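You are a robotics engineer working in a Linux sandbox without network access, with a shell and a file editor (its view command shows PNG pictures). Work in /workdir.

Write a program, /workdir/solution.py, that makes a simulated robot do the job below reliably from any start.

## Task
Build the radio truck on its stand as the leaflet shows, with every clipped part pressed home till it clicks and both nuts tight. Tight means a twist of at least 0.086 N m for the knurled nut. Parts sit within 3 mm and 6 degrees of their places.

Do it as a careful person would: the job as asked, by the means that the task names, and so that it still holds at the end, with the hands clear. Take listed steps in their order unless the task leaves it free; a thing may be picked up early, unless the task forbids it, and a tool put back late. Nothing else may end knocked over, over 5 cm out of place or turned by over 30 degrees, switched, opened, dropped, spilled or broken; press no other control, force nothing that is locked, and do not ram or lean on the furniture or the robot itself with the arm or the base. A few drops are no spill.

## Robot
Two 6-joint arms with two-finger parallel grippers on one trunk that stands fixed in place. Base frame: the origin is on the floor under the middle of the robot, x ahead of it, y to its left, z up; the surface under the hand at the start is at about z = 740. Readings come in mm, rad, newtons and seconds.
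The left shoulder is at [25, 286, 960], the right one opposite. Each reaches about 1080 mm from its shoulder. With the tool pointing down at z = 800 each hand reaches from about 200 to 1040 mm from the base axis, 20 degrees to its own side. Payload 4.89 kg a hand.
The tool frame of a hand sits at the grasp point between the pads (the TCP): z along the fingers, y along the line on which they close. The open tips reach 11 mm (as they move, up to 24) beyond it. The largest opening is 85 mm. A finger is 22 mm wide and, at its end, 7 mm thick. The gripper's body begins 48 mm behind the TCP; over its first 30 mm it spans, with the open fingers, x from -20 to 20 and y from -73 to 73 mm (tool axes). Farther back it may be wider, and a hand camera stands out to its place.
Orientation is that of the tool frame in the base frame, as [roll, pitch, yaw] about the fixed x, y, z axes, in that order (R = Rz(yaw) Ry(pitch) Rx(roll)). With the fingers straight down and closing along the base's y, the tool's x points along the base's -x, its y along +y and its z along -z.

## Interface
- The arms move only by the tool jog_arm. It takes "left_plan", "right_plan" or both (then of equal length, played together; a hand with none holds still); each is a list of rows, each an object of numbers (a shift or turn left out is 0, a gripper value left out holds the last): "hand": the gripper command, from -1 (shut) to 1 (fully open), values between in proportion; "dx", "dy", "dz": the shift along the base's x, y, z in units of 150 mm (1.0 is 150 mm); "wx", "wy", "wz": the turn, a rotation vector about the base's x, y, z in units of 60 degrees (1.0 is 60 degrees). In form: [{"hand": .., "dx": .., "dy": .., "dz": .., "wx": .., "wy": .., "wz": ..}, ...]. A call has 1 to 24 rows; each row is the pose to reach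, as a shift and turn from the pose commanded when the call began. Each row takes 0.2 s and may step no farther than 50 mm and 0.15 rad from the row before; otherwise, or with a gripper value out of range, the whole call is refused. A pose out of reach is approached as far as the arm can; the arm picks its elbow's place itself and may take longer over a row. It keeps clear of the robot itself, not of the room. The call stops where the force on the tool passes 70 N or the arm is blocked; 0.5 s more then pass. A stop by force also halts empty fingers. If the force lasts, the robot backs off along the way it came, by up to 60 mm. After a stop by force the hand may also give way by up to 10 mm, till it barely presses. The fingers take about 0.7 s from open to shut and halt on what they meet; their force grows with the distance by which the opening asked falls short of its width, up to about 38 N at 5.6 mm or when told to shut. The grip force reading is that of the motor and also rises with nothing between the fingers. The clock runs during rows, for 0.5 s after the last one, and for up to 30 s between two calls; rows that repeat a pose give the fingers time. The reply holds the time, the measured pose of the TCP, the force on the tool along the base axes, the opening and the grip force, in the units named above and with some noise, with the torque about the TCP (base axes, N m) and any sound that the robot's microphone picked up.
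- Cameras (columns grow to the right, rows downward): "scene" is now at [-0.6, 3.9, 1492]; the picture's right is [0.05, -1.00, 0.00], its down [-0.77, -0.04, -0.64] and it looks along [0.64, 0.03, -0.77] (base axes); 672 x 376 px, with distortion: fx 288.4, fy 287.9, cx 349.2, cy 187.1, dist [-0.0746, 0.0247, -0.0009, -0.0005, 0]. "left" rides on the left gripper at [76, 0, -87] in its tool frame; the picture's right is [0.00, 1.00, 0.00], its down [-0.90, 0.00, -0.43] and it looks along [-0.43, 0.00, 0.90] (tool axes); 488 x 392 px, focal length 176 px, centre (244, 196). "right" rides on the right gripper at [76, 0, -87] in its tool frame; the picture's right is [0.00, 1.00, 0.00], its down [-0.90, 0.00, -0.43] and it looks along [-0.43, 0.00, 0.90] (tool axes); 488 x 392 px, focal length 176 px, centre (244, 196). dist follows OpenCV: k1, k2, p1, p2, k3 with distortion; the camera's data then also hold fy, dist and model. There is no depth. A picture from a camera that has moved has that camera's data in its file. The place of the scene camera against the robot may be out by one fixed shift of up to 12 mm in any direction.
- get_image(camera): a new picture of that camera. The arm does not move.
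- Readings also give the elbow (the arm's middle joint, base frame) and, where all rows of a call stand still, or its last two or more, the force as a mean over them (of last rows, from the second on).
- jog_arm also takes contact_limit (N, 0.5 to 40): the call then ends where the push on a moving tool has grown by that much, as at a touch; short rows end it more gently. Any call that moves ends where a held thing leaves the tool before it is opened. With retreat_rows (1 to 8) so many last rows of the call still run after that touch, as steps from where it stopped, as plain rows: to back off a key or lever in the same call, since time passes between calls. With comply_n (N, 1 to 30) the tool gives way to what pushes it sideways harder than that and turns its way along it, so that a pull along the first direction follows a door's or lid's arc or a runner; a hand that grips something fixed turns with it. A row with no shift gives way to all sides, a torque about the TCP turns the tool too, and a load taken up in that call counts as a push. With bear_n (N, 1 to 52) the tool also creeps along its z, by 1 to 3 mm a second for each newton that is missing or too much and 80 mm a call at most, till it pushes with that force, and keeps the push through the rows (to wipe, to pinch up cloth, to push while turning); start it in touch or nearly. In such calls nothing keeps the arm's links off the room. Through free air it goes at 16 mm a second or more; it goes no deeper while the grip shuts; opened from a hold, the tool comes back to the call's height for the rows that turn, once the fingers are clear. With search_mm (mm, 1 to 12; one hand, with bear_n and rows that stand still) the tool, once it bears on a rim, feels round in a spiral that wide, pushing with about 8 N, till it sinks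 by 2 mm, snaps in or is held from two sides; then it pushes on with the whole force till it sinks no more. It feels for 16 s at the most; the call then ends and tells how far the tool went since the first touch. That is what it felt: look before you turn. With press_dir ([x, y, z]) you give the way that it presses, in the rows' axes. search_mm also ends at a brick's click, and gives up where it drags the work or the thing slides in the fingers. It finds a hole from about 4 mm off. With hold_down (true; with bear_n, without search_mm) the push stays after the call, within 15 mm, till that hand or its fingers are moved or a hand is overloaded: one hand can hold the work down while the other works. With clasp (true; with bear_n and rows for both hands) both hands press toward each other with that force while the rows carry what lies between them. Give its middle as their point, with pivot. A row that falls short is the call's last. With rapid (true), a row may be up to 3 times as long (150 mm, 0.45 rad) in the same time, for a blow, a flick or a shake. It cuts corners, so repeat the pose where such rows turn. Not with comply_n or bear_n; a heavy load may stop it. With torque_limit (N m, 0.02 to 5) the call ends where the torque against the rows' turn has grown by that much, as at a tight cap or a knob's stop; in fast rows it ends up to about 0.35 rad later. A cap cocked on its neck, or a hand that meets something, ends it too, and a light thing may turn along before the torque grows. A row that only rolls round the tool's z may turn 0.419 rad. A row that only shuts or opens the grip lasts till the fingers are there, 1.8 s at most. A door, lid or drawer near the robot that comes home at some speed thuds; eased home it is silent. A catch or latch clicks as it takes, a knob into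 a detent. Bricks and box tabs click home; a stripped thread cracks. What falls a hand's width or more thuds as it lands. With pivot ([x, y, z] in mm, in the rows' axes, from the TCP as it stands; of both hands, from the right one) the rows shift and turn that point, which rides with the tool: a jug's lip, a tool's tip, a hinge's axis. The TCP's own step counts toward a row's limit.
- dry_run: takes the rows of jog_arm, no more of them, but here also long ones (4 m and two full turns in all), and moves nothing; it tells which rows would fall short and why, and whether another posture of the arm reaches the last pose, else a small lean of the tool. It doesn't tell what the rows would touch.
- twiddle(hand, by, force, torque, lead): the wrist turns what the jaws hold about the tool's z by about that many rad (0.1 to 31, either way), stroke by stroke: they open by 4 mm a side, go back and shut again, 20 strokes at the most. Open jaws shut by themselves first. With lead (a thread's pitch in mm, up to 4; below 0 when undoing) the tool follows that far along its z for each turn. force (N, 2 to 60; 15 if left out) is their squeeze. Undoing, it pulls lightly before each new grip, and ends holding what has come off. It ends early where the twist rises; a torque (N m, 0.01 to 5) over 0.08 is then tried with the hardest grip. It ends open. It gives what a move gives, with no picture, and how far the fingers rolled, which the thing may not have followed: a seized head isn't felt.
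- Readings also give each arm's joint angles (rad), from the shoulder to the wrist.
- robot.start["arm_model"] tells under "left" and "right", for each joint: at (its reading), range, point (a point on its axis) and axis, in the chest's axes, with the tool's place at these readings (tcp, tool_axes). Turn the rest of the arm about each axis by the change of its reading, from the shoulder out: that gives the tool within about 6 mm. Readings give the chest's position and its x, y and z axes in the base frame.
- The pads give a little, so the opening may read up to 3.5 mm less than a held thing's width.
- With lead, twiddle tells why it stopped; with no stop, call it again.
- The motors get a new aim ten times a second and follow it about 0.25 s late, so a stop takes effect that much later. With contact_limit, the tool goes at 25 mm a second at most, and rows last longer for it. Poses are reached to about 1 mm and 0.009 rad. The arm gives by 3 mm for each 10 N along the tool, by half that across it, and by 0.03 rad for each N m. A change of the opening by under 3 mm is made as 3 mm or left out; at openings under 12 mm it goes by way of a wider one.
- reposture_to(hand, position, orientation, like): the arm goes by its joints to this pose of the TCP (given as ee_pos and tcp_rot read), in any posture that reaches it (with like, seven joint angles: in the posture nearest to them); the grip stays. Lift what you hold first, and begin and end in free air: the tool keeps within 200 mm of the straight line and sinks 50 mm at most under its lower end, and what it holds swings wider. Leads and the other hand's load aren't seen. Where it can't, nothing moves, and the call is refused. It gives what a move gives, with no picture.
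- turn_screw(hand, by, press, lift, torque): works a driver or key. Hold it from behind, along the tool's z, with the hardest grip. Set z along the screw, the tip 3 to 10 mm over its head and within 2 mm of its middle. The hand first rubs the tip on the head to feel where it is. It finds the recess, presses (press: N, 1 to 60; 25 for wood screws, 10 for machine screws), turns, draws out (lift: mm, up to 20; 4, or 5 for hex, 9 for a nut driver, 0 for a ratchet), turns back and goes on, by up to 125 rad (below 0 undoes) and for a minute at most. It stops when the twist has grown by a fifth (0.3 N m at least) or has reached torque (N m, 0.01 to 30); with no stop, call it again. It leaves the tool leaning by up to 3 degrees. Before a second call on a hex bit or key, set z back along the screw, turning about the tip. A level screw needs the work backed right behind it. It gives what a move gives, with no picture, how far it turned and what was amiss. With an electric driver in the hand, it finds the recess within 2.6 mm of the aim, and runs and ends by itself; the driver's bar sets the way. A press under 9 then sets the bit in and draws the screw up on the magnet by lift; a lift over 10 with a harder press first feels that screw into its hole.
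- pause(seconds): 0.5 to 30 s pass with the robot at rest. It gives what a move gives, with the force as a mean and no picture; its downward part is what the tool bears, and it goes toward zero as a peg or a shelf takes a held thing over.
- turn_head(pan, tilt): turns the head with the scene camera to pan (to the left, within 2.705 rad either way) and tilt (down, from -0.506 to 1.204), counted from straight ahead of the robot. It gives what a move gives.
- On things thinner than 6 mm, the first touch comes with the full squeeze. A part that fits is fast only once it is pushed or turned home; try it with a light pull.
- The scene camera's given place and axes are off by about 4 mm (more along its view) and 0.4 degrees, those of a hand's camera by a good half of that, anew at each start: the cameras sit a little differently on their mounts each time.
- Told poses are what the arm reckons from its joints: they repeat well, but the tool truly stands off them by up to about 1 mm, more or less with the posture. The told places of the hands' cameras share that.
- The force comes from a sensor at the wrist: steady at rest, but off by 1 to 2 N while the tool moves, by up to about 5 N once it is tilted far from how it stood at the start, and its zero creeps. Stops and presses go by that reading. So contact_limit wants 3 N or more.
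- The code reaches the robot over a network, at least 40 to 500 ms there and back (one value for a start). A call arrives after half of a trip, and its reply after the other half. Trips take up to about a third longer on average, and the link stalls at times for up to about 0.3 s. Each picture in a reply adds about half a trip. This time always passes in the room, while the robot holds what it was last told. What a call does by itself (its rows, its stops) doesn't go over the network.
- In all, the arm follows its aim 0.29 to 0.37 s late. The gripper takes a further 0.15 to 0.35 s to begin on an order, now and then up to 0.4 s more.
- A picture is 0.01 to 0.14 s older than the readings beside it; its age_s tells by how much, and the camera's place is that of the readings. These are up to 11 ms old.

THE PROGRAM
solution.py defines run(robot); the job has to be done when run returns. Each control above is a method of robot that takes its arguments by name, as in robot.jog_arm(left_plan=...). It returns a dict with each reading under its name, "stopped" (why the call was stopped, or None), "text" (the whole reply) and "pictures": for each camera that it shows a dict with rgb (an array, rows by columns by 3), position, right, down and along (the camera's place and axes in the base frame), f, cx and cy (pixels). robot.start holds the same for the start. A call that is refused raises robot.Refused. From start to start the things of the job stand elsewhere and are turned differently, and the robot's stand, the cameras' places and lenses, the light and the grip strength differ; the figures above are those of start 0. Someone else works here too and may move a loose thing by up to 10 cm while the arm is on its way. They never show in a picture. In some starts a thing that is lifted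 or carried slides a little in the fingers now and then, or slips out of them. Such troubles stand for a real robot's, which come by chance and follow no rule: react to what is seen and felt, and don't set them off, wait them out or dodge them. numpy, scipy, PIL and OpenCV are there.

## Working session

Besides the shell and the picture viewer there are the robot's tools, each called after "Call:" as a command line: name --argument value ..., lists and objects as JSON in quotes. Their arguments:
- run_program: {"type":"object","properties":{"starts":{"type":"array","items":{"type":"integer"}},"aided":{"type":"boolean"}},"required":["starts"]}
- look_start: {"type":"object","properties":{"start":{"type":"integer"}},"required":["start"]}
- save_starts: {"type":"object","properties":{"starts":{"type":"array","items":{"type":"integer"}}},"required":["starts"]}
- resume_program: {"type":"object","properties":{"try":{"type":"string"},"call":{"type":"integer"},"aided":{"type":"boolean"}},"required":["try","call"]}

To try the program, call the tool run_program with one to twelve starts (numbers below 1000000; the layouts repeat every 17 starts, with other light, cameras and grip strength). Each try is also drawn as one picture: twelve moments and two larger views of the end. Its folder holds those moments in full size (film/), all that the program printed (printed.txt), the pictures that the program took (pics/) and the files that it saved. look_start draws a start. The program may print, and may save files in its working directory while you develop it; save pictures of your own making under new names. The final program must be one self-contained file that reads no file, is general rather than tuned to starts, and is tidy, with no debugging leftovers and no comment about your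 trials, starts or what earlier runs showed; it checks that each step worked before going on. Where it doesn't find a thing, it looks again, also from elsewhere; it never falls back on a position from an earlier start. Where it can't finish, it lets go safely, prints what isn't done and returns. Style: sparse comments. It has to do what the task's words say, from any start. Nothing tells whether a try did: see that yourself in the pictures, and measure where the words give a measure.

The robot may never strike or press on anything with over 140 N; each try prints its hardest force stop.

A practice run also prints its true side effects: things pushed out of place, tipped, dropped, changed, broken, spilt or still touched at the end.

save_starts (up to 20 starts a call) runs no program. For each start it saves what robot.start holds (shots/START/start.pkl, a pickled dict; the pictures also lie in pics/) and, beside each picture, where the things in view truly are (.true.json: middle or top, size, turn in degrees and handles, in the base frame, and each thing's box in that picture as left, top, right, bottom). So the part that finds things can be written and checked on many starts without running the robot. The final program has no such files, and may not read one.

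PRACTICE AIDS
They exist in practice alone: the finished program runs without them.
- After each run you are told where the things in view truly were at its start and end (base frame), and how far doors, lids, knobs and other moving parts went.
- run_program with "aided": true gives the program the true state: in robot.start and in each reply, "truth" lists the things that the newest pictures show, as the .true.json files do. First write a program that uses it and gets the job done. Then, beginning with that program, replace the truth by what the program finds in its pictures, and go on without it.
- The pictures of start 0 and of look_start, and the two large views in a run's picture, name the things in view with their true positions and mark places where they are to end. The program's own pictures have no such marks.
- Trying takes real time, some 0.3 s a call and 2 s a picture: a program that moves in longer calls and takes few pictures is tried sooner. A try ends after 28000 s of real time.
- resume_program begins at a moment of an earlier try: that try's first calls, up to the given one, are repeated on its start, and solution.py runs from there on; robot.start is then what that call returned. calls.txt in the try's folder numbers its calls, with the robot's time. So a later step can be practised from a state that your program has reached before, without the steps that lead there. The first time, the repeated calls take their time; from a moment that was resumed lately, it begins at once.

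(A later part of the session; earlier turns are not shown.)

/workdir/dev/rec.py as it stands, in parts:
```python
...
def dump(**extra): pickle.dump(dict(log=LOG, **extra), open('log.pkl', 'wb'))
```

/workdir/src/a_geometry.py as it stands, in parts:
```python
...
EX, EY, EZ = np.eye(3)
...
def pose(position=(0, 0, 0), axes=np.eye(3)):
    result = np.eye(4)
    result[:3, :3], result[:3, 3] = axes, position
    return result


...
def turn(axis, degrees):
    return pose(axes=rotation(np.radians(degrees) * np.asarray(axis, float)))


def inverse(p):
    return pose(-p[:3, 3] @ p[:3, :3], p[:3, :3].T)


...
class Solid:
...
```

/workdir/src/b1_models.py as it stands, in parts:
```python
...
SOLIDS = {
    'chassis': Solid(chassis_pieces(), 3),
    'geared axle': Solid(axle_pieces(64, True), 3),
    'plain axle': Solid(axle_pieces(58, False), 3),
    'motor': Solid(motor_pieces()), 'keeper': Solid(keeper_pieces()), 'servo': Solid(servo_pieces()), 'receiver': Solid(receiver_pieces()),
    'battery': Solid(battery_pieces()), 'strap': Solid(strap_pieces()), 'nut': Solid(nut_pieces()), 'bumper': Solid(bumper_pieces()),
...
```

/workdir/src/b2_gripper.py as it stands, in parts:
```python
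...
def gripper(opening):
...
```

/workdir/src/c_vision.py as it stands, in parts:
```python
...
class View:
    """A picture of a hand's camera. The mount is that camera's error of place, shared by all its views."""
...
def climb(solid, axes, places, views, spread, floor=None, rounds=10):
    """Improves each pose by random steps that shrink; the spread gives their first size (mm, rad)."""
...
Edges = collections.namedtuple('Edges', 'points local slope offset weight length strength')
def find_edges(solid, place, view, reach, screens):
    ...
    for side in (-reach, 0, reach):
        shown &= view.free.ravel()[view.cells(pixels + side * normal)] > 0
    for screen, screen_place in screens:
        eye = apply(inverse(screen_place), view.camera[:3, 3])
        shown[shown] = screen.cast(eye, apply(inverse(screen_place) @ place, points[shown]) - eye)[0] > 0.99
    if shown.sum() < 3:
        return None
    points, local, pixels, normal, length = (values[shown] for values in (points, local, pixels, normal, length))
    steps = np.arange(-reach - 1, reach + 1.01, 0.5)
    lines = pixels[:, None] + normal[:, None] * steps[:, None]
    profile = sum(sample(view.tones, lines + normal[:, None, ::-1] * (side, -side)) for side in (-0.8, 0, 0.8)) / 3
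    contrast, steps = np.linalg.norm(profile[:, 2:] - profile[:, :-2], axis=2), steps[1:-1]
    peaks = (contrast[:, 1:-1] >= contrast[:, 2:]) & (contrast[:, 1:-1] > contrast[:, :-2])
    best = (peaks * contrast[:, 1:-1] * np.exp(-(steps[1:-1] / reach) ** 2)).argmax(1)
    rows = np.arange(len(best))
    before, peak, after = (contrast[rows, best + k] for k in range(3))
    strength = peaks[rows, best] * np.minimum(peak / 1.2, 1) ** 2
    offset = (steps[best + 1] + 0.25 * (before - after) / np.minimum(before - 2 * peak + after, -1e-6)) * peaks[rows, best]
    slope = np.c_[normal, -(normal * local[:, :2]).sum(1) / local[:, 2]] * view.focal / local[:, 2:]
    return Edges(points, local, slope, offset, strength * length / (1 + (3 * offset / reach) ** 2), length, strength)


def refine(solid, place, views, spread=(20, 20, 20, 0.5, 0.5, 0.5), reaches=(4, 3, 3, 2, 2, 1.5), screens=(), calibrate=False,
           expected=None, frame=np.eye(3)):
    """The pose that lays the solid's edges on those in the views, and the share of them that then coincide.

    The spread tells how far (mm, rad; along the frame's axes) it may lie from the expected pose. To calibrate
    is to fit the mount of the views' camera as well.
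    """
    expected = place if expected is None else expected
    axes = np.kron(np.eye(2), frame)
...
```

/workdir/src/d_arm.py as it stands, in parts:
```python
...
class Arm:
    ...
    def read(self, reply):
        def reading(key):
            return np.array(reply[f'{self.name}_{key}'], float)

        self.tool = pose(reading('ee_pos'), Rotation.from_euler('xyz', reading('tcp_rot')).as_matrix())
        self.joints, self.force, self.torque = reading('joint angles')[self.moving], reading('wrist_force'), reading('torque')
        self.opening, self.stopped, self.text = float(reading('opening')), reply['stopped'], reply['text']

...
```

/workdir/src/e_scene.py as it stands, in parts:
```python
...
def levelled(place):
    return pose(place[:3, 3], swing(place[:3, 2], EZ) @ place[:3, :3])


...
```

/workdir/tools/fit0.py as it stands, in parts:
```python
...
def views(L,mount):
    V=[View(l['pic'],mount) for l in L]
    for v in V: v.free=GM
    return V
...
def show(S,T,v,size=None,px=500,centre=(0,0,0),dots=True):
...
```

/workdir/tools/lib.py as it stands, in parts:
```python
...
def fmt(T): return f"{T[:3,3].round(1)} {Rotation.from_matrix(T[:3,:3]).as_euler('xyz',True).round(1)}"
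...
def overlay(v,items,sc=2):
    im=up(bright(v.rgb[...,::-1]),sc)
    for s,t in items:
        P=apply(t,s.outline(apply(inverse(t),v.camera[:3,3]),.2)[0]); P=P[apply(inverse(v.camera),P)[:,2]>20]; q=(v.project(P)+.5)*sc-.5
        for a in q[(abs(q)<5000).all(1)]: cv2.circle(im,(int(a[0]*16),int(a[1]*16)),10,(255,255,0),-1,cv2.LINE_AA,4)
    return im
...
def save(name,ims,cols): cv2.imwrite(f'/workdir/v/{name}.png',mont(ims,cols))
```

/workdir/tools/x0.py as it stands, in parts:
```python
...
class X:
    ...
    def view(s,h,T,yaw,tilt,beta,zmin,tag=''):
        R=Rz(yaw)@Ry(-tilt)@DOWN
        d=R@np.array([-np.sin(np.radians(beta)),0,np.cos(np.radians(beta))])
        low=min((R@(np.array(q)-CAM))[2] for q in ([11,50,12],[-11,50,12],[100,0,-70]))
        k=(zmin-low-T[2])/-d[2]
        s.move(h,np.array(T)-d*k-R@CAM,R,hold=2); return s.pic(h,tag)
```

```bash
cd /workdir; cat src/d_arm.py src/e_scene.py src/f_look.py; cat dev/rec.py dev/survey.py tools/lib.py tools/build.py
```

```text
# ---------------------------------------------------------------- the arms

DOWN = turn(EY, 180)
CAMERA = np.array([76.0, 0, -87])
WIDEST = 85.3


class Trouble(Exception):
    """A step did not go as planned; it can be tried anew."""


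class Arm:
    def __init__(self, robot, name):
        self.robot, self.name = robot, name
        self.side = 1 if name == 'left' else -1
        model = robot.start['arm_model'][name]
        chest = pose(robot.start['chest position'], np.transpose(robot.start['chest axes']))
        self.moving = [i for i, (low, high) in enumerate(model['range']) if high > low]
        self.zero, self.limits = np.array(model['at'])[self.moving], np.array(model['range'])[self.moving]
        self.points = apply(chest, np.array(model['point'])[self.moving])
        self.axes = unit(np.array(model['axis'])[self.moving] @ chest[:3, :3].T)
        self.home = chest @ pose(model['tcp'], Rotation.from_matrix(np.transpose(model['tool_axes'])).as_matrix())
        self.mount = np.zeros(6)
        self.read(robot.start)
        self.aim = self.tool

    def read(self, reply):
        def reading(key):
            return np.array(reply[f'{self.name}_{key}'], float)

        self.tool = pose(reading('ee_pos'), Rotation.from_euler('xyz', reading('tcp_rot')).as_matrix())
        self.joints, self.force, self.torque = reading('joint angles')[self.moving], reading('wrist_force'), reading('torque')
        self.opening, self.stopped, self.text = float(reading('opening')), reply['stopped'], reply['text']

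    def chain(self, joints):
        """The tool's pose and the joints' points and axes."""
        moved, points, axes = np.eye(4), [], []
        for point, axis, turned in zip(self.points, self.axes, rotation(self.axes * (joints - self.zero)[:, None])):
            points.append(apply(moved, point))
            axes.append(moved[:3, :3] @ axis)
            moved = moved @ pose(point - turned @ point, turned)
        return moved @ self.home, np.array(points), np.array(axes)

    def solve(self, goal, joints=None):
        """The joint angles for a pose of the tool, with the arm's posture kept; None where there are none."""
        joints = (self.zero if joints is None else joints).copy()
        for _ in range(25):
            tool, points, axes = self.chain(joints)
            twist = (swing(tool[:3, 2], goal[:3, 2]) @ tool[:3, :3]).T @ goal[:3, :3]
            roll = np.arctan2(twist[1, 0], twist[0, 0])
            joints[5] += roll * (axes[5] @ tool[:3, 2])
            error = difference(goal, tool @ turn(EZ, np.degrees(roll)))
            if np.linalg.norm(error * (1, 1, 1, 300, 300, 300)) < 0.3:
                joints[5] = (joints[5] + np.pi) % (2 * np.pi) - np.pi
                inside = (joints > self.limits[:, 0] + 0.04).all() and (joints < self.limits[:, 1] - 0.04).all()
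                return joints if inside and joints[2] > 0.3 and 0.4 < joints[4] < np.pi - 0.4 else None
            step = np.linalg.lstsq(np.c_[np.cross(axes, tool[:3, 3] - points), axes].T, error, rcond=None)[0]
            joints += step / max(1, abs(step).max() / 0.5)
        return None

    def line(self, start, goal):
        """Poses along a straight line, turning the way that the joints allow."""
        first, last = self.solve(start), self.solve(goal)
        small = np.linalg.norm(difference(goal, start)[3:]) < 0.5
        if not small and (first is None or last is None):
            raise Trouble('a pose is out of reach')
        for count in itertools.count(max(1, int(np.ceil(distance(start, goal) / 45)))):
            shares = np.arange(1, count + 1) / count
            poses = [nudged(start, share * difference(goal, start)) for share in shares]
            if not small:
                for share, between in zip(shares[:-1], poses):
                    between[:3, :3] = self.chain(first + share * (last - first))[0][:3, :3]
            if max(np.linalg.norm(difference(a, b)[3:]) for a, b in itertools.pairwise([start] + poses)) < 0.14:
                return poses

    def follow(self, poses, opening=None, rest=0, **options):
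        """Moves through the poses and stays at the last for some rows; returns why it stopped, if it did."""
        poses = poses + poses[-1:] * rest
        grip = {} if opening is None else {'hand': float(np.clip(2 * opening / WIDEST - 1, -1, 1))}
        for first in range(0, len(poses), 24):
            steps = [difference(p, self.aim) / np.repeat((150, np.pi / 3), 3) for p in poses[first:first + 24]]
            rows = [dict(zip(('dx', 'dy', 'dz', 'wx', 'wy', 'wz'), step.tolist()), **grip) for step in steps]
            self.read(self.robot.jog_arm(**{f'{self.name}_plan': rows}, **options))
            self.aim = self.tool if self.stopped or 'bear_n' in options else poses[first:first + 24][-1]
            if self.stopped:
                break
        return self.stopped

    def move(self, goal, opening=None, rest=0, **options):
        return self.follow(self.line(self.aim, goal), opening, rest, **options)

    def grip(self, opening):
        self.follow([self.aim], opening)

    def look(self):
        return View(self.robot.get_image(camera=self.name)['pictures'][self.name], self.mount, self.tool, self.opening)


def upright(position, yaw=0.0, tilt=0.0):
    """The tool pointing down; a tilt leans it so that its camera comes lower and looks flatter."""
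    return pose(position) @ turn(EZ, yaw) @ turn(EY, -tilt) @ DOWN


def viewpoint(target, yaw, tilt, height, off_axis=15):
    """The pose from which the camera, at this height above the target, sees it just beyond the fingers."""
    tool = upright((0, 0, 0), yaw, tilt)
    sight = tool[:3, :3] @ (-np.sin(np.radians(off_axis)), 0, np.cos(np.radians(off_axis)))
    return pose(target + sight * height / sight[2] - apply(tool, CAMERA)) @ tool


# ---------------------------------------------------------------- what stands where, and the ways between

class Thing:
    def __init__(self, kind, place):
        self.kind, self.solid, self.place = kind, SOLIDS[kind], place

    @property
    def middle(self):
        return apply(self.place, self.solid.middle)


def levelled(place):
    return pose(place[:3, 3], swing(place[:3, 2], EZ) @ place[:3, :3])


class Scene:
    def __init__(self, truck):
        self.truck, self.room = truck, levelled(truck)
        self.loose, self.fitted = [], []
        self.table = truck[2, 3] + TABLE

    def floor(self, points):
        board = levelled(self.truck)
        local = (points[..., :2] - board[:2, 3]) @ board[:2, :2]
        return self.table + (BOARD_TOP - TABLE) * ((local > BOARD_SPAN[0]) & (local < BOARD_SPAN[1])).all(-1)

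    def built(self):
        """The truck so far; the places of fitted things count from the chassis."""
        return [(SOLIDS['chassis'], self.truck)] + [(thing.solid, self.truck @ thing.place) for thing in self.fitted]

    def obstacles(self, without=None):
        fixed = [(ROOM, self.room), (NEIGHBOURS, self.room), (FIXTURES, levelled(self.truck))]
        return fixed + self.built() + [(thing.solid, thing.place) for thing in self.loose if thing is not without]


def clearance(solid, place, obstacles, within=15.0):
    lowest = apply(place, solid.corners)[:, 2].min()
    for other, other_place in obstacles:
        if other_place[2, :3] @ other.middle + abs(other_place[2, :3]) @ (other.high - other.middle) + other_place[2, 3] > lowest - within:
            within = gap(solid, place, other, other_place, within)
            if within < 0:
                break
    return within


def arm_clearance(arm, tool, scene):
    """How far the forearm and wrist stay from the room and from the tops of things; negative out of reach."""
    joints = arm.solve(tool)
    if joints is None:
        return -99.0
    points = arm.chain(joints)[1]
    points = np.vstack([np.linspace(points[2], points[3], 5), points[4:]])
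    return min(ROOM.depth(apply(inverse(scene.room), points)).min(), points[:, 2].min() - scene.table - 75) - 62


def at_height(tool, height):
    return shift(z=max(0.0, height - tool[2, 3])) @ tool


def find_way(arm, scene, goal, opening, load=None):
    """Poses that lead up, across and down to the goal, as low as keeps the hand and its load clear."""
    carried = [(gripper(round(opening)), np.eye(4))] + ([load] if load else [])
    obstacles = scene.obstacles()

    def room_at(tool):
        return min(clearance(solid, tool @ place, obstacles) for solid, place in carried)

    def lowest(tool):
        return min(apply(tool @ place, solid.corners)[:, 2].min() for solid, place in carried)

    margin = min(12, room_at(arm.aim) - 0.5, room_at(goal) - 0.5)
    for height in [0] + list(scene.table + np.arange(110, 420, 40)):
        corners = [arm.aim, at_height(arm.aim, height), at_height(goal, height), goal]
        try:
            legs = [arm.line(a, b) if not np.allclose(a, b) else [] for a, b in itertools.pairwise(corners)]
        except Trouble:
            continue
        if distance(corners[1], corners[2]) > 40 and min(map(lowest, corners[1:2] + legs[1])) < scene.table + 82:
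            continue
        way = [arm.aim] + sum(legs, [])
        between = [nudged(a, share * difference(b, a)) for a, b in itertools.pairwise(way) for share in (1 / 3, 2 / 3, 1)]
        if all(room_at(tool) >= margin for tool in between) and all(arm_clearance(arm, tool, scene) > -8 for tool in way[1:]):
            return way[1:] or [goal]
    return None


# ---------------------------------------------------------------- looking

def parking(arm):
    return upright((320, 350 * arm.side, 1100))


class Looker:
    def __init__(self, robot):
        self.arms = [Arm(robot, 'left'), Arm(robot, 'right')]
        self.scene = None
        self.views = []

    def travel(self, arm, goal, opening=None, load=None, rest=1):
        for other in self.arms:
            if other is not arm and distance(other.aim, parking(other)) > 5:
                self.go(other, parking(other), WIDEST)
        self.go(arm, goal, opening, load, rest)

    def go(self, arm, goal, opening=None, load=None, rest=0):
        way = find_way(arm, self.scene, goal, arm.opening if opening is None else opening, load)
        if way is None:
            raise Trouble(f'the {arm.name} arm has no clear way')
        if arm.follow(way, opening, rest):
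            raise Trouble(f'the {arm.name} arm was stopped: {arm.stopped}')

    def can_stand(self, arm, tool):
        return arm_clearance(arm, tool, self.scene) > 0 and clearance(gripper(85), tool, self.scene.obstacles()) > 12

    def look_from(self, arm, tool):
        self.travel(arm, tool, WIDEST, rest=2)
        return arm.look()

    def find_truck(self):
        chassis = SOLIDS['chassis']
        table = 740.0
        grid = np.stack(np.meshgrid(np.arange(300, 950, 3.0), np.arange(-450, 450, 3.0), [table - TABLE]), -1)[:, :, 0]
        for x, y in ((480, 200), (400, 170), (560, 260)):
            for arm in self.arms:
                arm.move(at_height(arm.aim, table + 310), WIDEST)
                arm.move(upright((x, y * arm.side, table + 310)), rest=1)
            views = [arm.look() for arm in self.arms]
            places = [search(chassis, GREY, [EZ], point, views, lambda _: table - TABLE + chassis.low[2], 2000, 0)[0][1]
                      for point in blobs(GREY, grid, views, 60, 5)]
            scores = [np.subtract(*agreement(chassis, place, views)) for place in places]
            if max(scores, default=0) > 0.5:
                place = places[np.argmax(scores)]
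                return place if place[0, 1] > 0 else place @ turn(EZ, 180)
        raise Trouble('the chassis is not to be seen')

    def calibrate(self, arm):
        """Looks at the chassis from all round, which places both it and the camera on its mount."""
        chassis, truck = SOLIDS['chassis'], self.scene.truck
        views = []
        for yaw, tilt, height in ((-140, 20, 180), (-85, 28, 165), (-30, 0, 260), (25, 15, 185), (80, 28, 165), (135, 0, 200)):
            for less in (0, 15, 30):
                tool = viewpoint(truck[:3, 3], arm.side * (yaw - less * np.sign(yaw)), tilt, height)
                if self.can_stand(arm, tool):
                    views.append(self.look_from(arm, tool))
                    break
        axes, places, _ = climb(chassis, truck[None, :3, :3], truck[None, :3, 3], views, (3, 3, 2, 0, 0, 0.02), rounds=15)
        place = pose(places[0], axes[0])
        ways = [refine(chassis, place @ turn(EZ, half), views, (9, 9, 9, 0.01, 0.01, 0.1), (6, 5, 4, 3, 2)) for half in (0, 180)]
        place = max(ways, key=lambda way: way[1])[0]
        place, support = refine(chassis, place, views, (9, 9, 9, 0.01, 0.01, 0.1), (5, 4, 3, 3, 2, 2, 1.5), calibrate=True)
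        print('calibrated', arm.name, len(views), fmt(place), [round(w[1], 2) for w in ways], round(support, 2), arm.mount * [1, 1, 1, 1e3, 1e3, 1e3])
        self.scene.truck, self.scene.table = place, place[2, 3] + TABLE
        return views

    def survey(self, arm):
        views = []
        for row, y in enumerate((-95, 55, 205)):
            for x in (90, 245, 400)[::1 - 2 * (row % 2)]:
                for lean in (0, 10, 20):
                    tool = pose(apply(self.scene.room, np.array([-arm.side * x, y, 165]))) @ turn(EX, lean * arm.side) @ DOWN
                    if self.can_stand(arm, tool):
                        views.append(self.look_from(arm, tool))
                        break
        return views


import pickle, time, traceback
np.set_printoptions(precision=2, suppress=True, linewidth=170)
LOG = []
def fmt(T): return f"{T[:3,3].round(1)} {Rotation.from_matrix(T[:3,:3]).as_euler('xyz',True).round(1)}"
def _look(self, tag=''):
    reply = self.robot.get_image(camera=self.name)
    view = View(reply['pictures'][self.name], self.mount, self.tool, self.opening)
    view.index = len(LOG)
    LOG.append(dict(hand=self.name, pic=reply['pictures'][self.name], tool=self.tool, opening=self.opening, tag=tag, truth=reply.get('truth'), joints=self.joints))
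    return view
Arm.look = _look
def dump(**extra): pickle.dump(dict(log=LOG, **extra), open('log.pkl', 'wb'))
def run(robot):
    t0=time.time()
    k=Looker(robot); Ts={}; idx={}
    try:
        k.scene=Scene(k.find_truck())
        k.scene.loose.append(Thing('aerial',k.scene.truck@shift(255,17,-11)))
        for a in k.arms:
            idx['cal'+a.name]=[v.index for v in k.calibrate(a)]; Ts[a.name]=k.scene.truck
            idx['sur'+a.name]=[v.index for v in k.survey(a)]
    finally:
        dump(T=Ts,mount={a.name:a.mount for a in k.arms},start=robot.start,idx=idx); print(len(LOG),time.time()-t0,time.process_time())
import sys,pickle,glob,time,os; sys.path.insert(0,'/workdir/tools')
from m import *
for f in sorted(glob.glob('/workdir/src/[a-y]*.py')): exec(compile(open(f).read(),f,'exec'))
np.set_printoptions(precision=2,suppress=True,linewidth=170)
def P6(p,yaw=0,pitch=0,roll=0): return pose(p,Rotation.from_euler('xyz',[roll,pitch,yaw],True).as_matrix())
def fmt(T): return f"{T[:3,3].round(1)} {Rotation.from_matrix(T[:3,:3]).as_euler('xyz',True).round(1)}"
def bright(im): return np.clip(255*(im/255*240/max(30,np.percentile(im,99)))**.7,0,255).astype(np.uint8)
def show(S,T,v,size=None,px=300,centre=None,dots=True,extra=()):
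    size=size or S.radius*2.4; c=apply(T,S.middle if centre is None else np.array(centre,float)); o=v.camera[:3,3]; d=c-o; r=np.linalg.norm(d); d/=r
    ex=unit(np.cross(d,EZ)); ey=np.cross(d,ex)
    uu,vv=np.meshgrid(np.arange(px),np.arange(px))
    m=v.project(c+(ex*(uu[...,None]-px/2)+ey*(vv[...,None]-px/2))*size/px).astype(np.float32)
    im=bright(cv2.remap(v.rgb[...,::-1],m,None,cv2.INTER_CUBIC))
    for (s,t),col in zip(([(S,T)] if dots else [])+list(extra),[(255,255,0)]+[(255,0,255)]*30):
        P=apply(t,s.outline(apply(inverse(t),o),.2)[0])-o
        q=np.c_[P@ex,P@ey]/(P@d)[:,None]*r*px/size+px/2
        for a in q[(abs(q)<5000).all(1)]: cv2.circle(im,(int(a[0]*16),int(a[1]*16)),16,col,-1,cv2.LINE_AA,4)
    return im
def overlay(v,items,sc=2):
    im=up(bright(v.rgb[...,::-1]),sc)
    for s,t in items:
        P=apply(t,s.outline(apply(inverse(t),v.camera[:3,3]),.2)[0]); P=P[apply(inverse(v.camera),P)[:,2]>20]; q=(v.project(P)+.5)*sc-.5
        for a in q[(abs(q)<5000).all(1)]: cv2.circle(im,(int(a[0]*16),int(a[1]*16)),10,(255,255,0),-1,cv2.LINE_AA,4)
    return im
def tool_of(s,h): return pose(s[h+'_ee_pos'],Rotation.from_euler('xyz',s[h+'_tcp_rot']).as_matrix())
def save(name,ims,cols): cv2.imwrite(f'/workdir/v/{name}.png',mont(ims,cols))
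import sys,glob
parts=[open(f).read() for f in sorted(glob.glob('/workdir/src/[a-y]*.py'))]
if len(sys.argv)>1: parts+=[open('/workdir/dev/rec.py').read()]+[open(f'/workdir/dev/{n}.py').read() for n in sys.argv[1:]]
else: parts.append(open('/workdir/src/z_run.py').read())
open('/workdir/solution.py','w').write(''.join(parts))
compile(''.join(parts),'solution.py','exec')
```

```bash
cd /workdir; cat tools/m.py; ls v | head -80; ls runs; python - <<'E'
import json
d=json.load(open('start0/pics/000_scene.true.json')) if __import__('os').path.exists('start0/pics/000_scene.true.json') else json.load(open('shots/0/pics/000_scene.true.json'))
print(type(d)); 
for t in (d if isinstance(d,list) else d.get('things',d)): print(t)
E
```

```text
import cv2,sys,numpy as np
def mont(ims,cols):
    h=max(i.shape[0] for i in ims); w=max(i.shape[1] for i in ims)
    rows=(len(ims)+cols-1)//cols
    o=np.zeros((rows*h,cols*w,3),np.uint8)
    for k,i in enumerate(ims): o[k//cols*h:k//cols*h+i.shape[0],k%cols*w:k%cols*w+i.shape[1]]=i
    return o
def up(i,s): return cv2.resize(i,None,fx=s,fy=s,interpolation=cv2.INTER_CUBIC)
a.png
b.png
c.png
002_start1
003_start0
004_start0
005_start0
007_start0
008_start0
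008_start1
008_start2
008_start3
008_start4
008_start5
009_start0
009_start1
009_start2
009_start3
009_start4
009_start5
009_start6
009_start7
<class 'dict'>
{'name': 'geared axle', 'centre': [643.0, 257.0, 784.0], 'size': [59.0, 128.0, 59.0], 'yaw': -7.0, 'tilt': 0, 'foot_top_z': [754.0, 813.0], 'box': [262, 166, 303, 187]}
{'name': 'plain axle', 'centre': [546.0, 477.0, 778.0], 'size': [59.0, 116.0, 59.0], 'yaw': -17.0, 'tilt': 8, 'foot_top_z': [740.0, 815.0], 'box': [192, 185, 232, 210]}
{'name': 'battery pack', 'centre': [450.0, 255.0, 762.0], 'size': [62.0, 32.0, 18.0], 'yaw': 134.0, 'tilt': 24, 'foot_top_z': [740.0, 783.0], 'box': [261, 217, 284, 239]}
{'name': 'battery strap', 'centre': [750.0, 391.0, 760.0], 'size': [92.0, 14.0, 13.0], 'yaw': -97.0, 'tilt': 0, 'foot_top_z': [754.0, 767.0], 'box': [243, 156, 267, 163]}
{'name': 'truck body', 'centre': [783.0, -307.0, 780.0], 'size': [236.0, 76.0, 61.0], 'yaw': -119.0, 'tilt': 8, 'foot_top_z': [740.0, 820.0], 'box': [409, 141, 476, 177]}
{'name': 'truck motor', 'centre': [472.0, 368.0, 766.0], 'size': [24.0, 42.0, 24.0], 'yaw': 88.0, 'tilt': 0, 'foot_top_z': [754.0, 778.0], 'box': [234, 212, 244, 226]}
{'name': 'axle keeper', 'centre': [499.0, 95.0, 766.0], 'size': [23.0, 69.0, 23.0], 'yaw': 31.0, 'tilt': 0, 'foot_top_z': [754.0, 777.0], 'box': [315, 209, 338, 223]}
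{'name': 'axle keeper', 'centre': [467.0, 470.0, 759.0], 'size': [23.0, 69.0, 23.0], 'yaw': 171.0, 'tilt': 14, 'foot_top_z': [740.0, 779.0], 'box': [197, 216, 218, 224]}
{'name': 'steering servo', 'centre': [427.0, 333.0, 755.0], 'size': [23.0, 12.0, 30.0], 'yaw': 109.0, 'tilt': 0, 'foot_top_z': [740.0, 769.0], 'box': [242, 231, 252, 240]}
{'name': 'receiver', 'centre': [429.0, 75.0, 748.0], 'size': [26.0, 16.0, 16.0], 'yaw': 174.0, 'tilt': 0, 'foot_top_z': [740.0, 756.0], 'box': [328, 234, 335, 244]}
{'name': 'knurled nut', 'centre': [406.0, -38.0, 746.0], 'size': [16.0, 16.0, 13.0], 'yaw': 69.0, 'tilt': 0, 'foot_top_z': [740.0, 753.0], 'box': [366, 243, 371, 250]}
{'name': 'knurled nut', 'centre': [639.0, -17.0, 760.0], 'size': [16.0, 16.0, 13.0], 'yaw': 81.0, 'tilt': 0, 'foot_top_z': [754.0, 767.0]}
{'name': 'bumper', 'centre': [559.0, -204.0, 762.0], 'size': [17.0, 58.0, 16.0], 'yaw': 159.0, 'tilt': 0, 'foot_top_z': [754.0, 770.0], 'box': [412, 199, 430, 211]}
{'name': 'bumper', 'centre': [449.0, -282.0, 760.0], 'size': [17.0, 58.0, 16.0], 'yaw': -71.0, 'tilt': 26, 'foot_top_z': [739.0, 780.0], 'box': [445, 225, 458, 245]}
{'name': 'post stopper', 'centre': [640.0, -230.0, 761.0], 'size': [14.0, 14.0, 14.0], 'yaw': 103.0, 'tilt': 0, 'foot_top_z': [754.0, 767.0]}
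{'name': 'post stopper', 'centre': [495.0, -32.0, 761.0], 'size': [14.0, 14.0, 14.0], 'yaw': 117.0, 'tilt': 0, 'foot_top_z': [754.0, 767.0]}
```

View /workdir/start0/pics/000_scene.png

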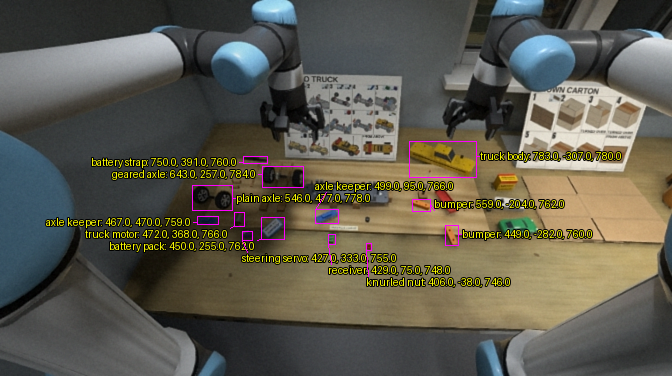

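```bash
cd /workdir; cat >> tools/lib.py <<'E'
def load(path):
    d=pickle.load(open(path if path.endswith('.pkl') else path+'/log.pkl','rb')); return d
def views_of(d,idx,mounts):
    out=[]
    for i in idx:
        e=d['log'][i]; v=View(e['pic'],mounts[e['hand']],e['tool'],e['opening']); v.index=i; out.append(v)
    return out
E
cat > /tmp/t1.py <<'E'
exec(open('/workdir/tools/lib.py').read())
S=SOLIDS['chassis']
def calib(views,truck):
    t0=time.time()
    axes, places, _ = climb(S, truck[None, :3, :3], truck[None, :3, 3], views, (3, 3, 2, 0, 0, 0.02), rounds=15)
    first = levelled(pose(places[0], axes[0])); first[2,3]=780.3
    out=[]
    for half in (0,180):
        views[0].mount[:]=0
        exp=first@turn(EZ,half)
        place,support=refine(S,exp,views,(9,9,1.5,.001,.001,.1),(7,6,5,5,4,4,3,3,2,2,1.5),calibrate=True)
        out.append((support,place,views[0].mount.copy()))
    return out,time.time()-t0
for s in range(8):
    d=load(f'/workdir/runs/009_start{s}')
    for h in ('left','right'):
        m={h:np.zeros(6)}; vs=views_of(d,d['idx']['cal'+h],m)
        T=levelled(d['T']['left'])
        out,t=calib(vs,T)
        print(s,h,len(vs),' | '.join(f"{o[0]:.2f} {fmt(o[1])} {o[2]*[1,1,1,1e3,1e3,1e3]}" if o[0]==max(x[0] for x in out) else f"{o[0]:.2f}" for o in out),round(t,1))
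E
python /tmp/t1.py
```

```text
0 left 6 0.60 [583.3  40.5 780.6] [  0.    0.  -90.3] [ 0.68  0.44  2.61  2.37 -2.49 -1.35] | 0.49 0.9
0 right 6 0.59 [582.9  40.3 780.3] [ -0.    0.  -90.1] [ 1.32  0.56 -3.1   5.78  1.25  0.46] | 0.35 0.9
1 left 6 0.61 [632.5  -9.8 780.1] [ -0.    0.  -89.8] [-1.34  1.39 -0.41  0.53 -0.77  0.77] | 0.49 0.9
1 right 6 0.67 [633.2 -10.5 780.9] [ -0.   -0.  -89.8] [ 0.51 -0.37 -0.34  2.35  0.09 -2.62] | 0.55 0.9
2 left 6 0.39 | 0.65 [633.  -10.4 780.4] [ -0.   -0.  -90.1] [-0.26 -1.75 -3.59  3.14  0.44  5.93] 0.9
2 right 6 0.38 | 0.48 [633.6 -11.5 781.4] [ -0.   -0.  -90.2] [ 1.38  2.21 -0.55 -0.61  4.63  6.7 ] 0.9
3 left 6 0.65 [683.   -9.3 781. ] [ -0.   0. -90.] [-1.37  0.46  2.29  2.35 -3.12  0.24] | 0.52 0.9
3 right 6 0.66 [682.6  -9.3 780.8] [ -0.    0.1 -89.9] [ 0.44 -1.24 -2.6   3.87 -2.72 -4.43] | 0.52 0.9
4 left 6 0.61 [733.3  88.6 780.1] [  0.    0.  -90.1] [ 1.85  0.15  3.27  1.55 -0.7  -1.03] | 0.41 0.9
4 right 6 0.56 [732.7  90.8 781.1] [  0.   -0.  -90.1] [ 0.95  0.46  0.69 -1.46  3.98 -2.18] | 0.47 0.9
5 left 6 0.49 [733.3  89.6 780.3] [ -0.   -0.  -90.1] [ 0.22  0.97 -2.54 -1.23  3.23  3.47] | 0.34 0.9
5 right 6 0.36 [734.9  87.4 778.1] [ -0.    0.  -90.2] [-0.03 -0.32 -1.43 10.79 -6.39  0.29] | 0.33 0.9
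6 left 6 0.62 [583.2  90.3 780.5] [ -0.   -0.  -89.9] [ 0.49 -0.23  1.18  2.15  1.05 -0.87] | 0.51 0.9
6 right 6 0.69 [581.8  89.6 780.6] [  0.   -0.  -89.7] [ 0.35 -0.15 -1.11  1.51 -0.2  -5.41] | 0.56 0.8
7 left 6 0.68 [582.5 -10.1 780.4] [ -0.    0.  -90.1] [-0.12  2.26  1.24  0.87 -1.37 -3.01] | 0.55 0.8
7 right 6 0.35 | 0.36 [583.   -6.6 782.2] [ 0.   0.  90.1] [-2.29  3.49 -3.07 -1.72  1.89 -0.42] 0.8
```

```bash
cd /workdir; python - <<'E'
import re
s=open('src/c_vision.py').read()
old=s[s.index("    best = (peaks * contrast[:, 1:-1] * np.exp(-(steps[1:-1] / reach) ** 2)).argmax(1)"):s.index("def refine(")]
new='''    rows, common, width = np.arange(len(points)), np.zeros(len(points)), min(reach, 3)
    if reach > width:
        # From far off, the edges first vote on a shift that they have in common.
        shifts = np.array([(u, v) for u in steps for v in steps if np.hypot(u, v) <= reach - 1])
        votes = length @ np.sqrt(contrast)[rows[:, None], np.rint(2 * (normal @ shifts.T + reach + 0.5)).astype(int)]
        common, width = normal @ shifts[votes.argmax()], 2
    best = (peaks * contrast[:, 1:-1] * np.exp(-((steps[1:-1] - common[:, None]) / width) ** 2)).argmax(1)
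    before, peak, after = (contrast[rows, best + k] for k in range(3))
    strength = peaks[rows, best] * np.minimum(peak / 1.2, 1) ** 2
    offset = (steps[best + 1] + 0.25 * (before - after) / np.minimum(before - 2 * peak + after, -1e-6)) * peaks[rows, best]
    slope = np.c_[normal, -(normal * local[:, :2]).sum(1) / local[:, 2]] * view.focal / local[:, 2:]
    return Edges(points, local, slope, offset, strength * length / (1 + (3 * (offset - common) / width) ** 2), length, strength)


'''
s=s.replace(old,new)
s=s.replace("steps = np.arange(-reach - 1, reach + 1.01, 0.5)\n    lines","steps = np.arange(-reach - 1, reach + 1.01, 0.5)\n    lines")
s=s.replace("np.rint(2 * (normal @ shifts.T + reach + 0.5))","np.rint(2 * (normal @ shifts.T - steps[0]))")
open('src/c_vision.py','w').write(s)
E
sed -i 's/(7,6,5,5,4,4,3,3,2,2,1.5)/(8,8,6,5,4,3,3,2,2,1.5)/' /tmp/t1.py; python /tmp/t1.py
```

```text
0 left 6 0.60 [583.3  40.5 780.6] [  0.    0.  -90.3] [ 0.68  0.43  2.61  2.36 -2.45 -1.38] | 0.49 1.1
0 right 6 0.60 [582.9  40.4 780.5] [ -0.    0.  -90.1] [ 1.3   0.71 -3.28  6.08  1.53  0.16] | 0.49 1.0
1 left 6 0.61 [632.5  -9.8 780.1] [ -0.    0.  -89.8] [-1.32  1.37 -0.4   0.43 -0.89  0.84] | 0.50 1.0
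1 right 6 0.67 [633.2 -10.5 780.9] [ -0.   -0.  -89.8] [ 0.53 -0.38 -0.33  2.33 -0.03 -2.47] | 0.55 1.1
2 left 6 0.51 | 0.65 [633.  -10.4 780.4] [ -0.   -0.  -90.1] [-0.31 -1.85 -3.49  2.88  0.69  5.78] 1.1
2 right 6 0.49 | 0.62 [633.4 -10.2 780.8] [ -0.  -0. -90.] [1.48 1.9  2.18 0.3  5.23 4.41] 1.0
3 left 6 0.65 [683.   -9.3 781. ] [ -0.   0. -90.] [-1.37  0.46  2.29  2.32 -3.12  0.19] | 0.53 1.0
3 right 6 0.66 [682.5  -9.3 780.8] [ -0.    0.1 -89.9] [ 0.45 -1.28 -2.56  3.84 -2.74 -4.41] | 0.54 1.0
4 left 6 0.61 [733.3  88.6 780. ] [  0.    0.  -90.1] [ 1.84  0.11  3.33  1.47 -0.6  -1.26] | 0.45 1.0
4 right 6 0.57 [732.7  90.6 781.2] [  0.  -0. -90.] [ 1.12  0.18  0.8  -2.87  3.71 -2.43] | 0.47 1.1
5 left 6 0.50 [733.2  89.7 780.3] [ -0.   -0.  -90.1] [ 0.29  0.75 -2.4  -1.99  3.16  2.99] | 0.40 1.0
5 right 6 0.36 [734.6  87.7 777.4] [ -0.    0.  -90.2] [ 0.1  -0.62 -1.22 12.87 -6.67 -0.59] | 0.34 1.0
6 left 6 0.62 [583.2  90.3 780.5] [ -0.   -0.  -89.9] [ 0.47 -0.23  1.19  2.13  1.17 -0.93] | 0.52 1.0
6 right 6 0.69 [581.8  89.6 780.6] [  0.   -0.  -89.7] [ 0.35 -0.15 -1.1   1.53 -0.19 -5.38] | 0.57 1.0
7 left 6 0.68 [582.5 -10.1 780.5] [ -0.    0.  -90.1] [-0.11  2.29  1.22  0.88 -1.4  -3.04] | 0.55 1.1
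7 right 6 0.49 [583.  -10.9 781.1] [ -0.    0.  -90.2] [-1.91  1.32  1.23 -7.04 -2.45  2.44] | 0.42 1.1
```

```bash
cd /workdir; cat > /tmp/t2.py <<'E'
exec(open('/tmp/t1.py').read().split('for s in range(8)')[0])
d=load('/workdir/runs/009_start5'); h='right'
m={h:np.zeros(6)}; vs=views_of(d,d['idx']['cal'+h],m)
T=levelled(d['T']['left']); out,t=calib(vs,T); o=max(out,key=lambda o:o[0]); m[h][:]=o[2]
ims=[show(S,o[1],v,size=320,px=480) for v in vs]
save('a',ims,3)
print([ (v.focal,v.centre) for v in vs[:1]])
for s in range(8):
    d=load(f'/workdir/runs/009_start{s}'); print([(round(d['start']['pictures'][h]['f'],1),d['start']['pictures'][h]['cx'],d['start']['pictures'][h]['cy'], d['start']['pictures'][h].get('dist')) for h in ('left','right')])
E
python /tmp/t2.py
```

```text
[(175.7, array([243.5, 195.5]))]
[(175.7, 244.0, 196.0, None), (175.7, 244.0, 196.0, None)]
[(175.7, 244.0, 196.0, None), (175.7, 244.0, 196.0, None)]
[(175.7, 244.0, 196.0, None), (175.7, 244.0, 196.0, None)]
[(175.7, 244.0, 196.0, None), (175.7, 244.0, 196.0, None)]
[(175.7, 244.0, 196.0, None), (175.7, 244.0, 196.0, None)]
[(175.7, 244.0, 196.0, None), (175.7, 244.0, 196.0, None)]
[(175.7, 244.0, 196.0, None), (175.7, 244.0, 196.0, None)]
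[(175.7, 244.0, 196.0, None), (175.7, 244.0, 196.0, None)]
```

View /workdir/v/a.png

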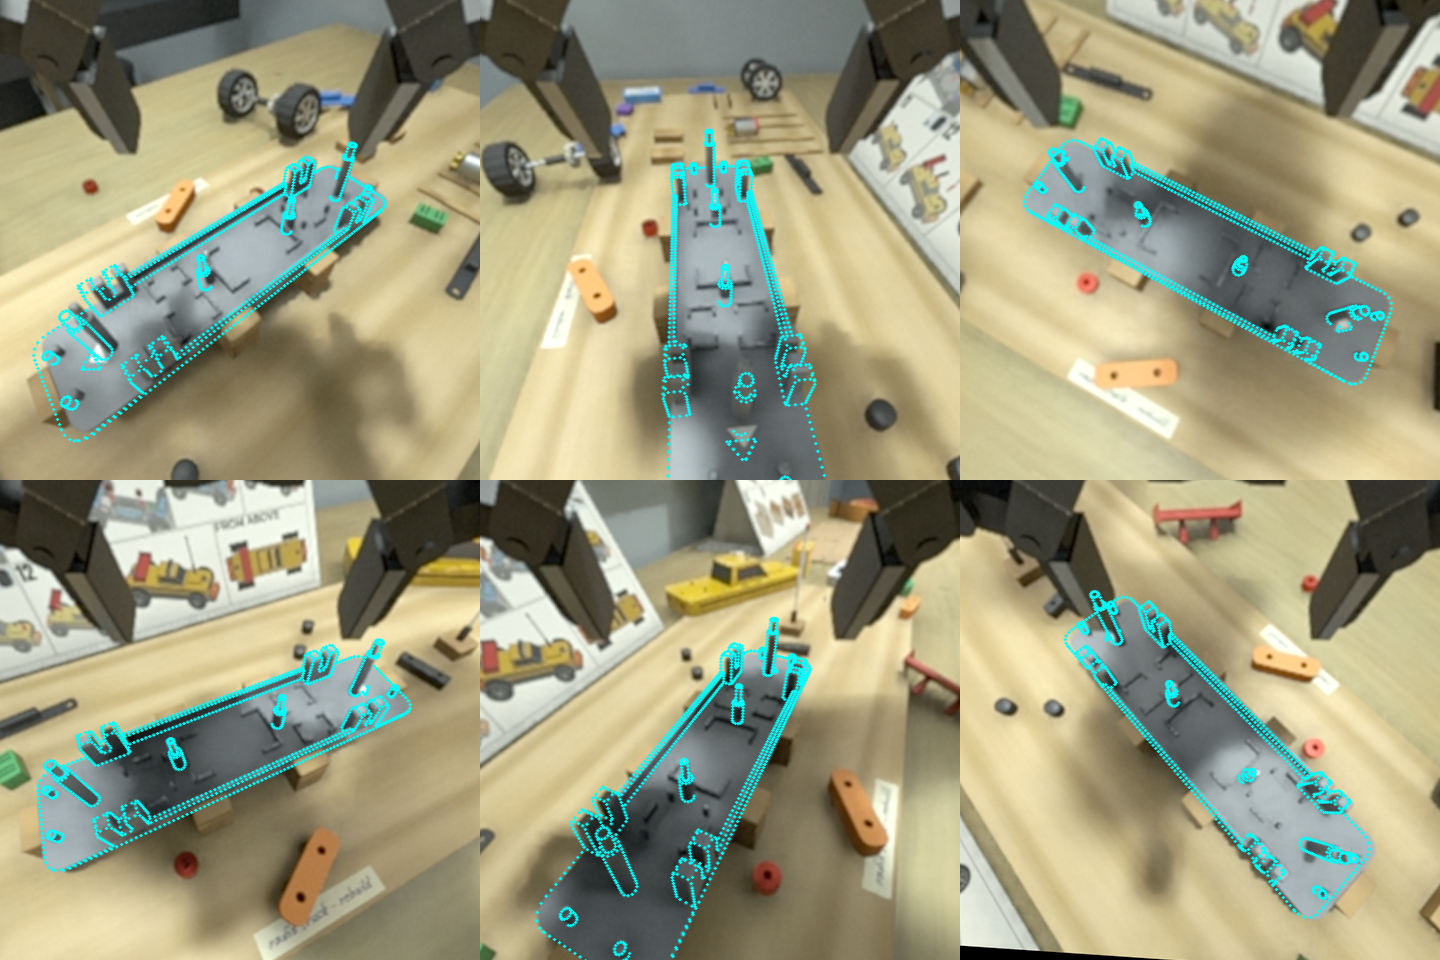

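```bash
cd /workdir; cat > /tmp/t3.py <<'E'
exec(open('/tmp/t1.py').read().split('for s in range(8)')[0])
res={}
for s in range(8):
    d=load(f'/workdir/runs/009_start{s}')
    for h in ('left','right'):
        m={h:np.zeros(6)}; vs=views_of(d,d['idx']['cal'+h],m)
        T=levelled(d['T']['left']); out,t=calib(vs,T); o=max(out,key=lambda o:o[0]); m[h][:]=o[2]
        res[s,h]=o
        sv=views_of(d,d['idx']['sur'+h],m)
        ops=[d['log'][v.index]['opening'] for v in sv]
        for v in sv:
            v.told=inverse(v.tool)@v.told; v.free[:]=1
        G=Solid(gripper(85.3).pieces[:10],2)
        p,sup=refine(G,np.eye(4),sv,(3,3,3,1e-4,1e-4,0.01),(5,4,3,2,2,1.5,1.5))
        print(s,h,round(o[0],2),fmt(p),round(sup,2),np.mean(ops).round(2),fmt(sv[0].told))
        if s==6 and h=='right':
            im=np.mean([v.rgb for v in sv],0).astype(np.uint8); sv[0].rgb=im
            save('a',[overlay(sv[0],[(G,p)],4)[500:1300,200:1750]],1)
pickle.dump(res,open('/tmp/cal.pkl','wb'))
E
python /tmp/t3.py
```

```text
0 left 0.6 [-0.7  0.2  0.1] [0.  0.  0.3] 0.24 85.3 [ 75.3   0.4 -86.3] [-25.5   0.1  90. ]
0 right 0.6 [0.3 0.8 0.2] [-0. -0. -0.] 0.23 85.3 [ 76.2   0.8 -86.9] [-25.5   0.1  90.1]
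1 left 0.61 [ 0.3 -0.3  0.7] [ 0.  0. -0.] 0.26 85.3 [ 75.9  -0.  -86.3] [-25.4   0.   89.9]
1 right 0.67 [-0.5 -0.7 -0.1] [ 0.   0.  -0.1] 0.27 85.3 [ 75.1  -0.6 -87.1] [-25.5  -0.1  90. ]
2 left 0.65 [-0.2 -0.2  0.3] [ 0.  -0.   0.1] 0.27 85.2 [ 75.6  -0.3 -86.5] [-25.5   0.   90. ]
2 right 0.62 [-0.8 -0.1 -0.1] [-0.  0.  0.] 0.27 85.2 [ 75.1   0.  -87.3] [-25.5  -0.   90. ]
3 left 0.65 [-0.   0.4  0. ] [-0.  0.  0.] 0.27 85.3 [ 76.    0.5 -86.3] [-25.5   0.   90. ]
3 right 0.66 [-0.  -0.5  0.3] [-0.   0.  -0.1] 0.27 85.3 [ 75.7  -0.4 -86.7] [-25.5   0.1  90. ]
4 left 0.61 [-0.6  0.2  0.1] [0.  0.  0.2] 0.25 85.2 [ 75.2   0.3 -86.4] [-25.5  -0.   90. ]
4 right 0.57 [ 0.1  0.6 -0.2] [ 0.  0. -0.] 0.25 85.2 [ 75.9   0.7 -87.1] [-25.5  -0.1  90.1]
5 left 0.5 [ 0.1 -0.2  0.2] [ 0.  -0.   0.2] 0.2 85.1 [ 75.5   0.2 -86.5] [-25.5   0.   89.9]
5 right 0.36 [-1.2 -0.  -0.6] [ 0.  -0.  -0.2] 0.13 85.1 [ 75.4   0.8 -87.4] [-25.5   0.   90. ]
6 left 0.62 [-0.2  0.2  0.2] [ 0.  -0.  -0.1] 0.27 85.3 [ 75.7  -0.1 -86.2] [-25.5  -0.   90. ]
6 right 0.69 [-0.1 -0.4 -0.3] [-0.   0.  -0.3] 0.29 85.3 [ 76.1   0.1 -86.9] [-25.6  -0.1  90. ]
7 left 0.68 [0.2 0.  0.5] [-0.   0.   0.1] 0.28 85.2 [ 76.1  -0.1 -86.2] [-25.4   0.   90.1]
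7 right 0.49 [-0.  -0.7 -0.3] [-0.  -0.   0.2] 0.22 85.2 [ 75.8  -0.7 -87. ] [-25.4   0.1  90.1]
```

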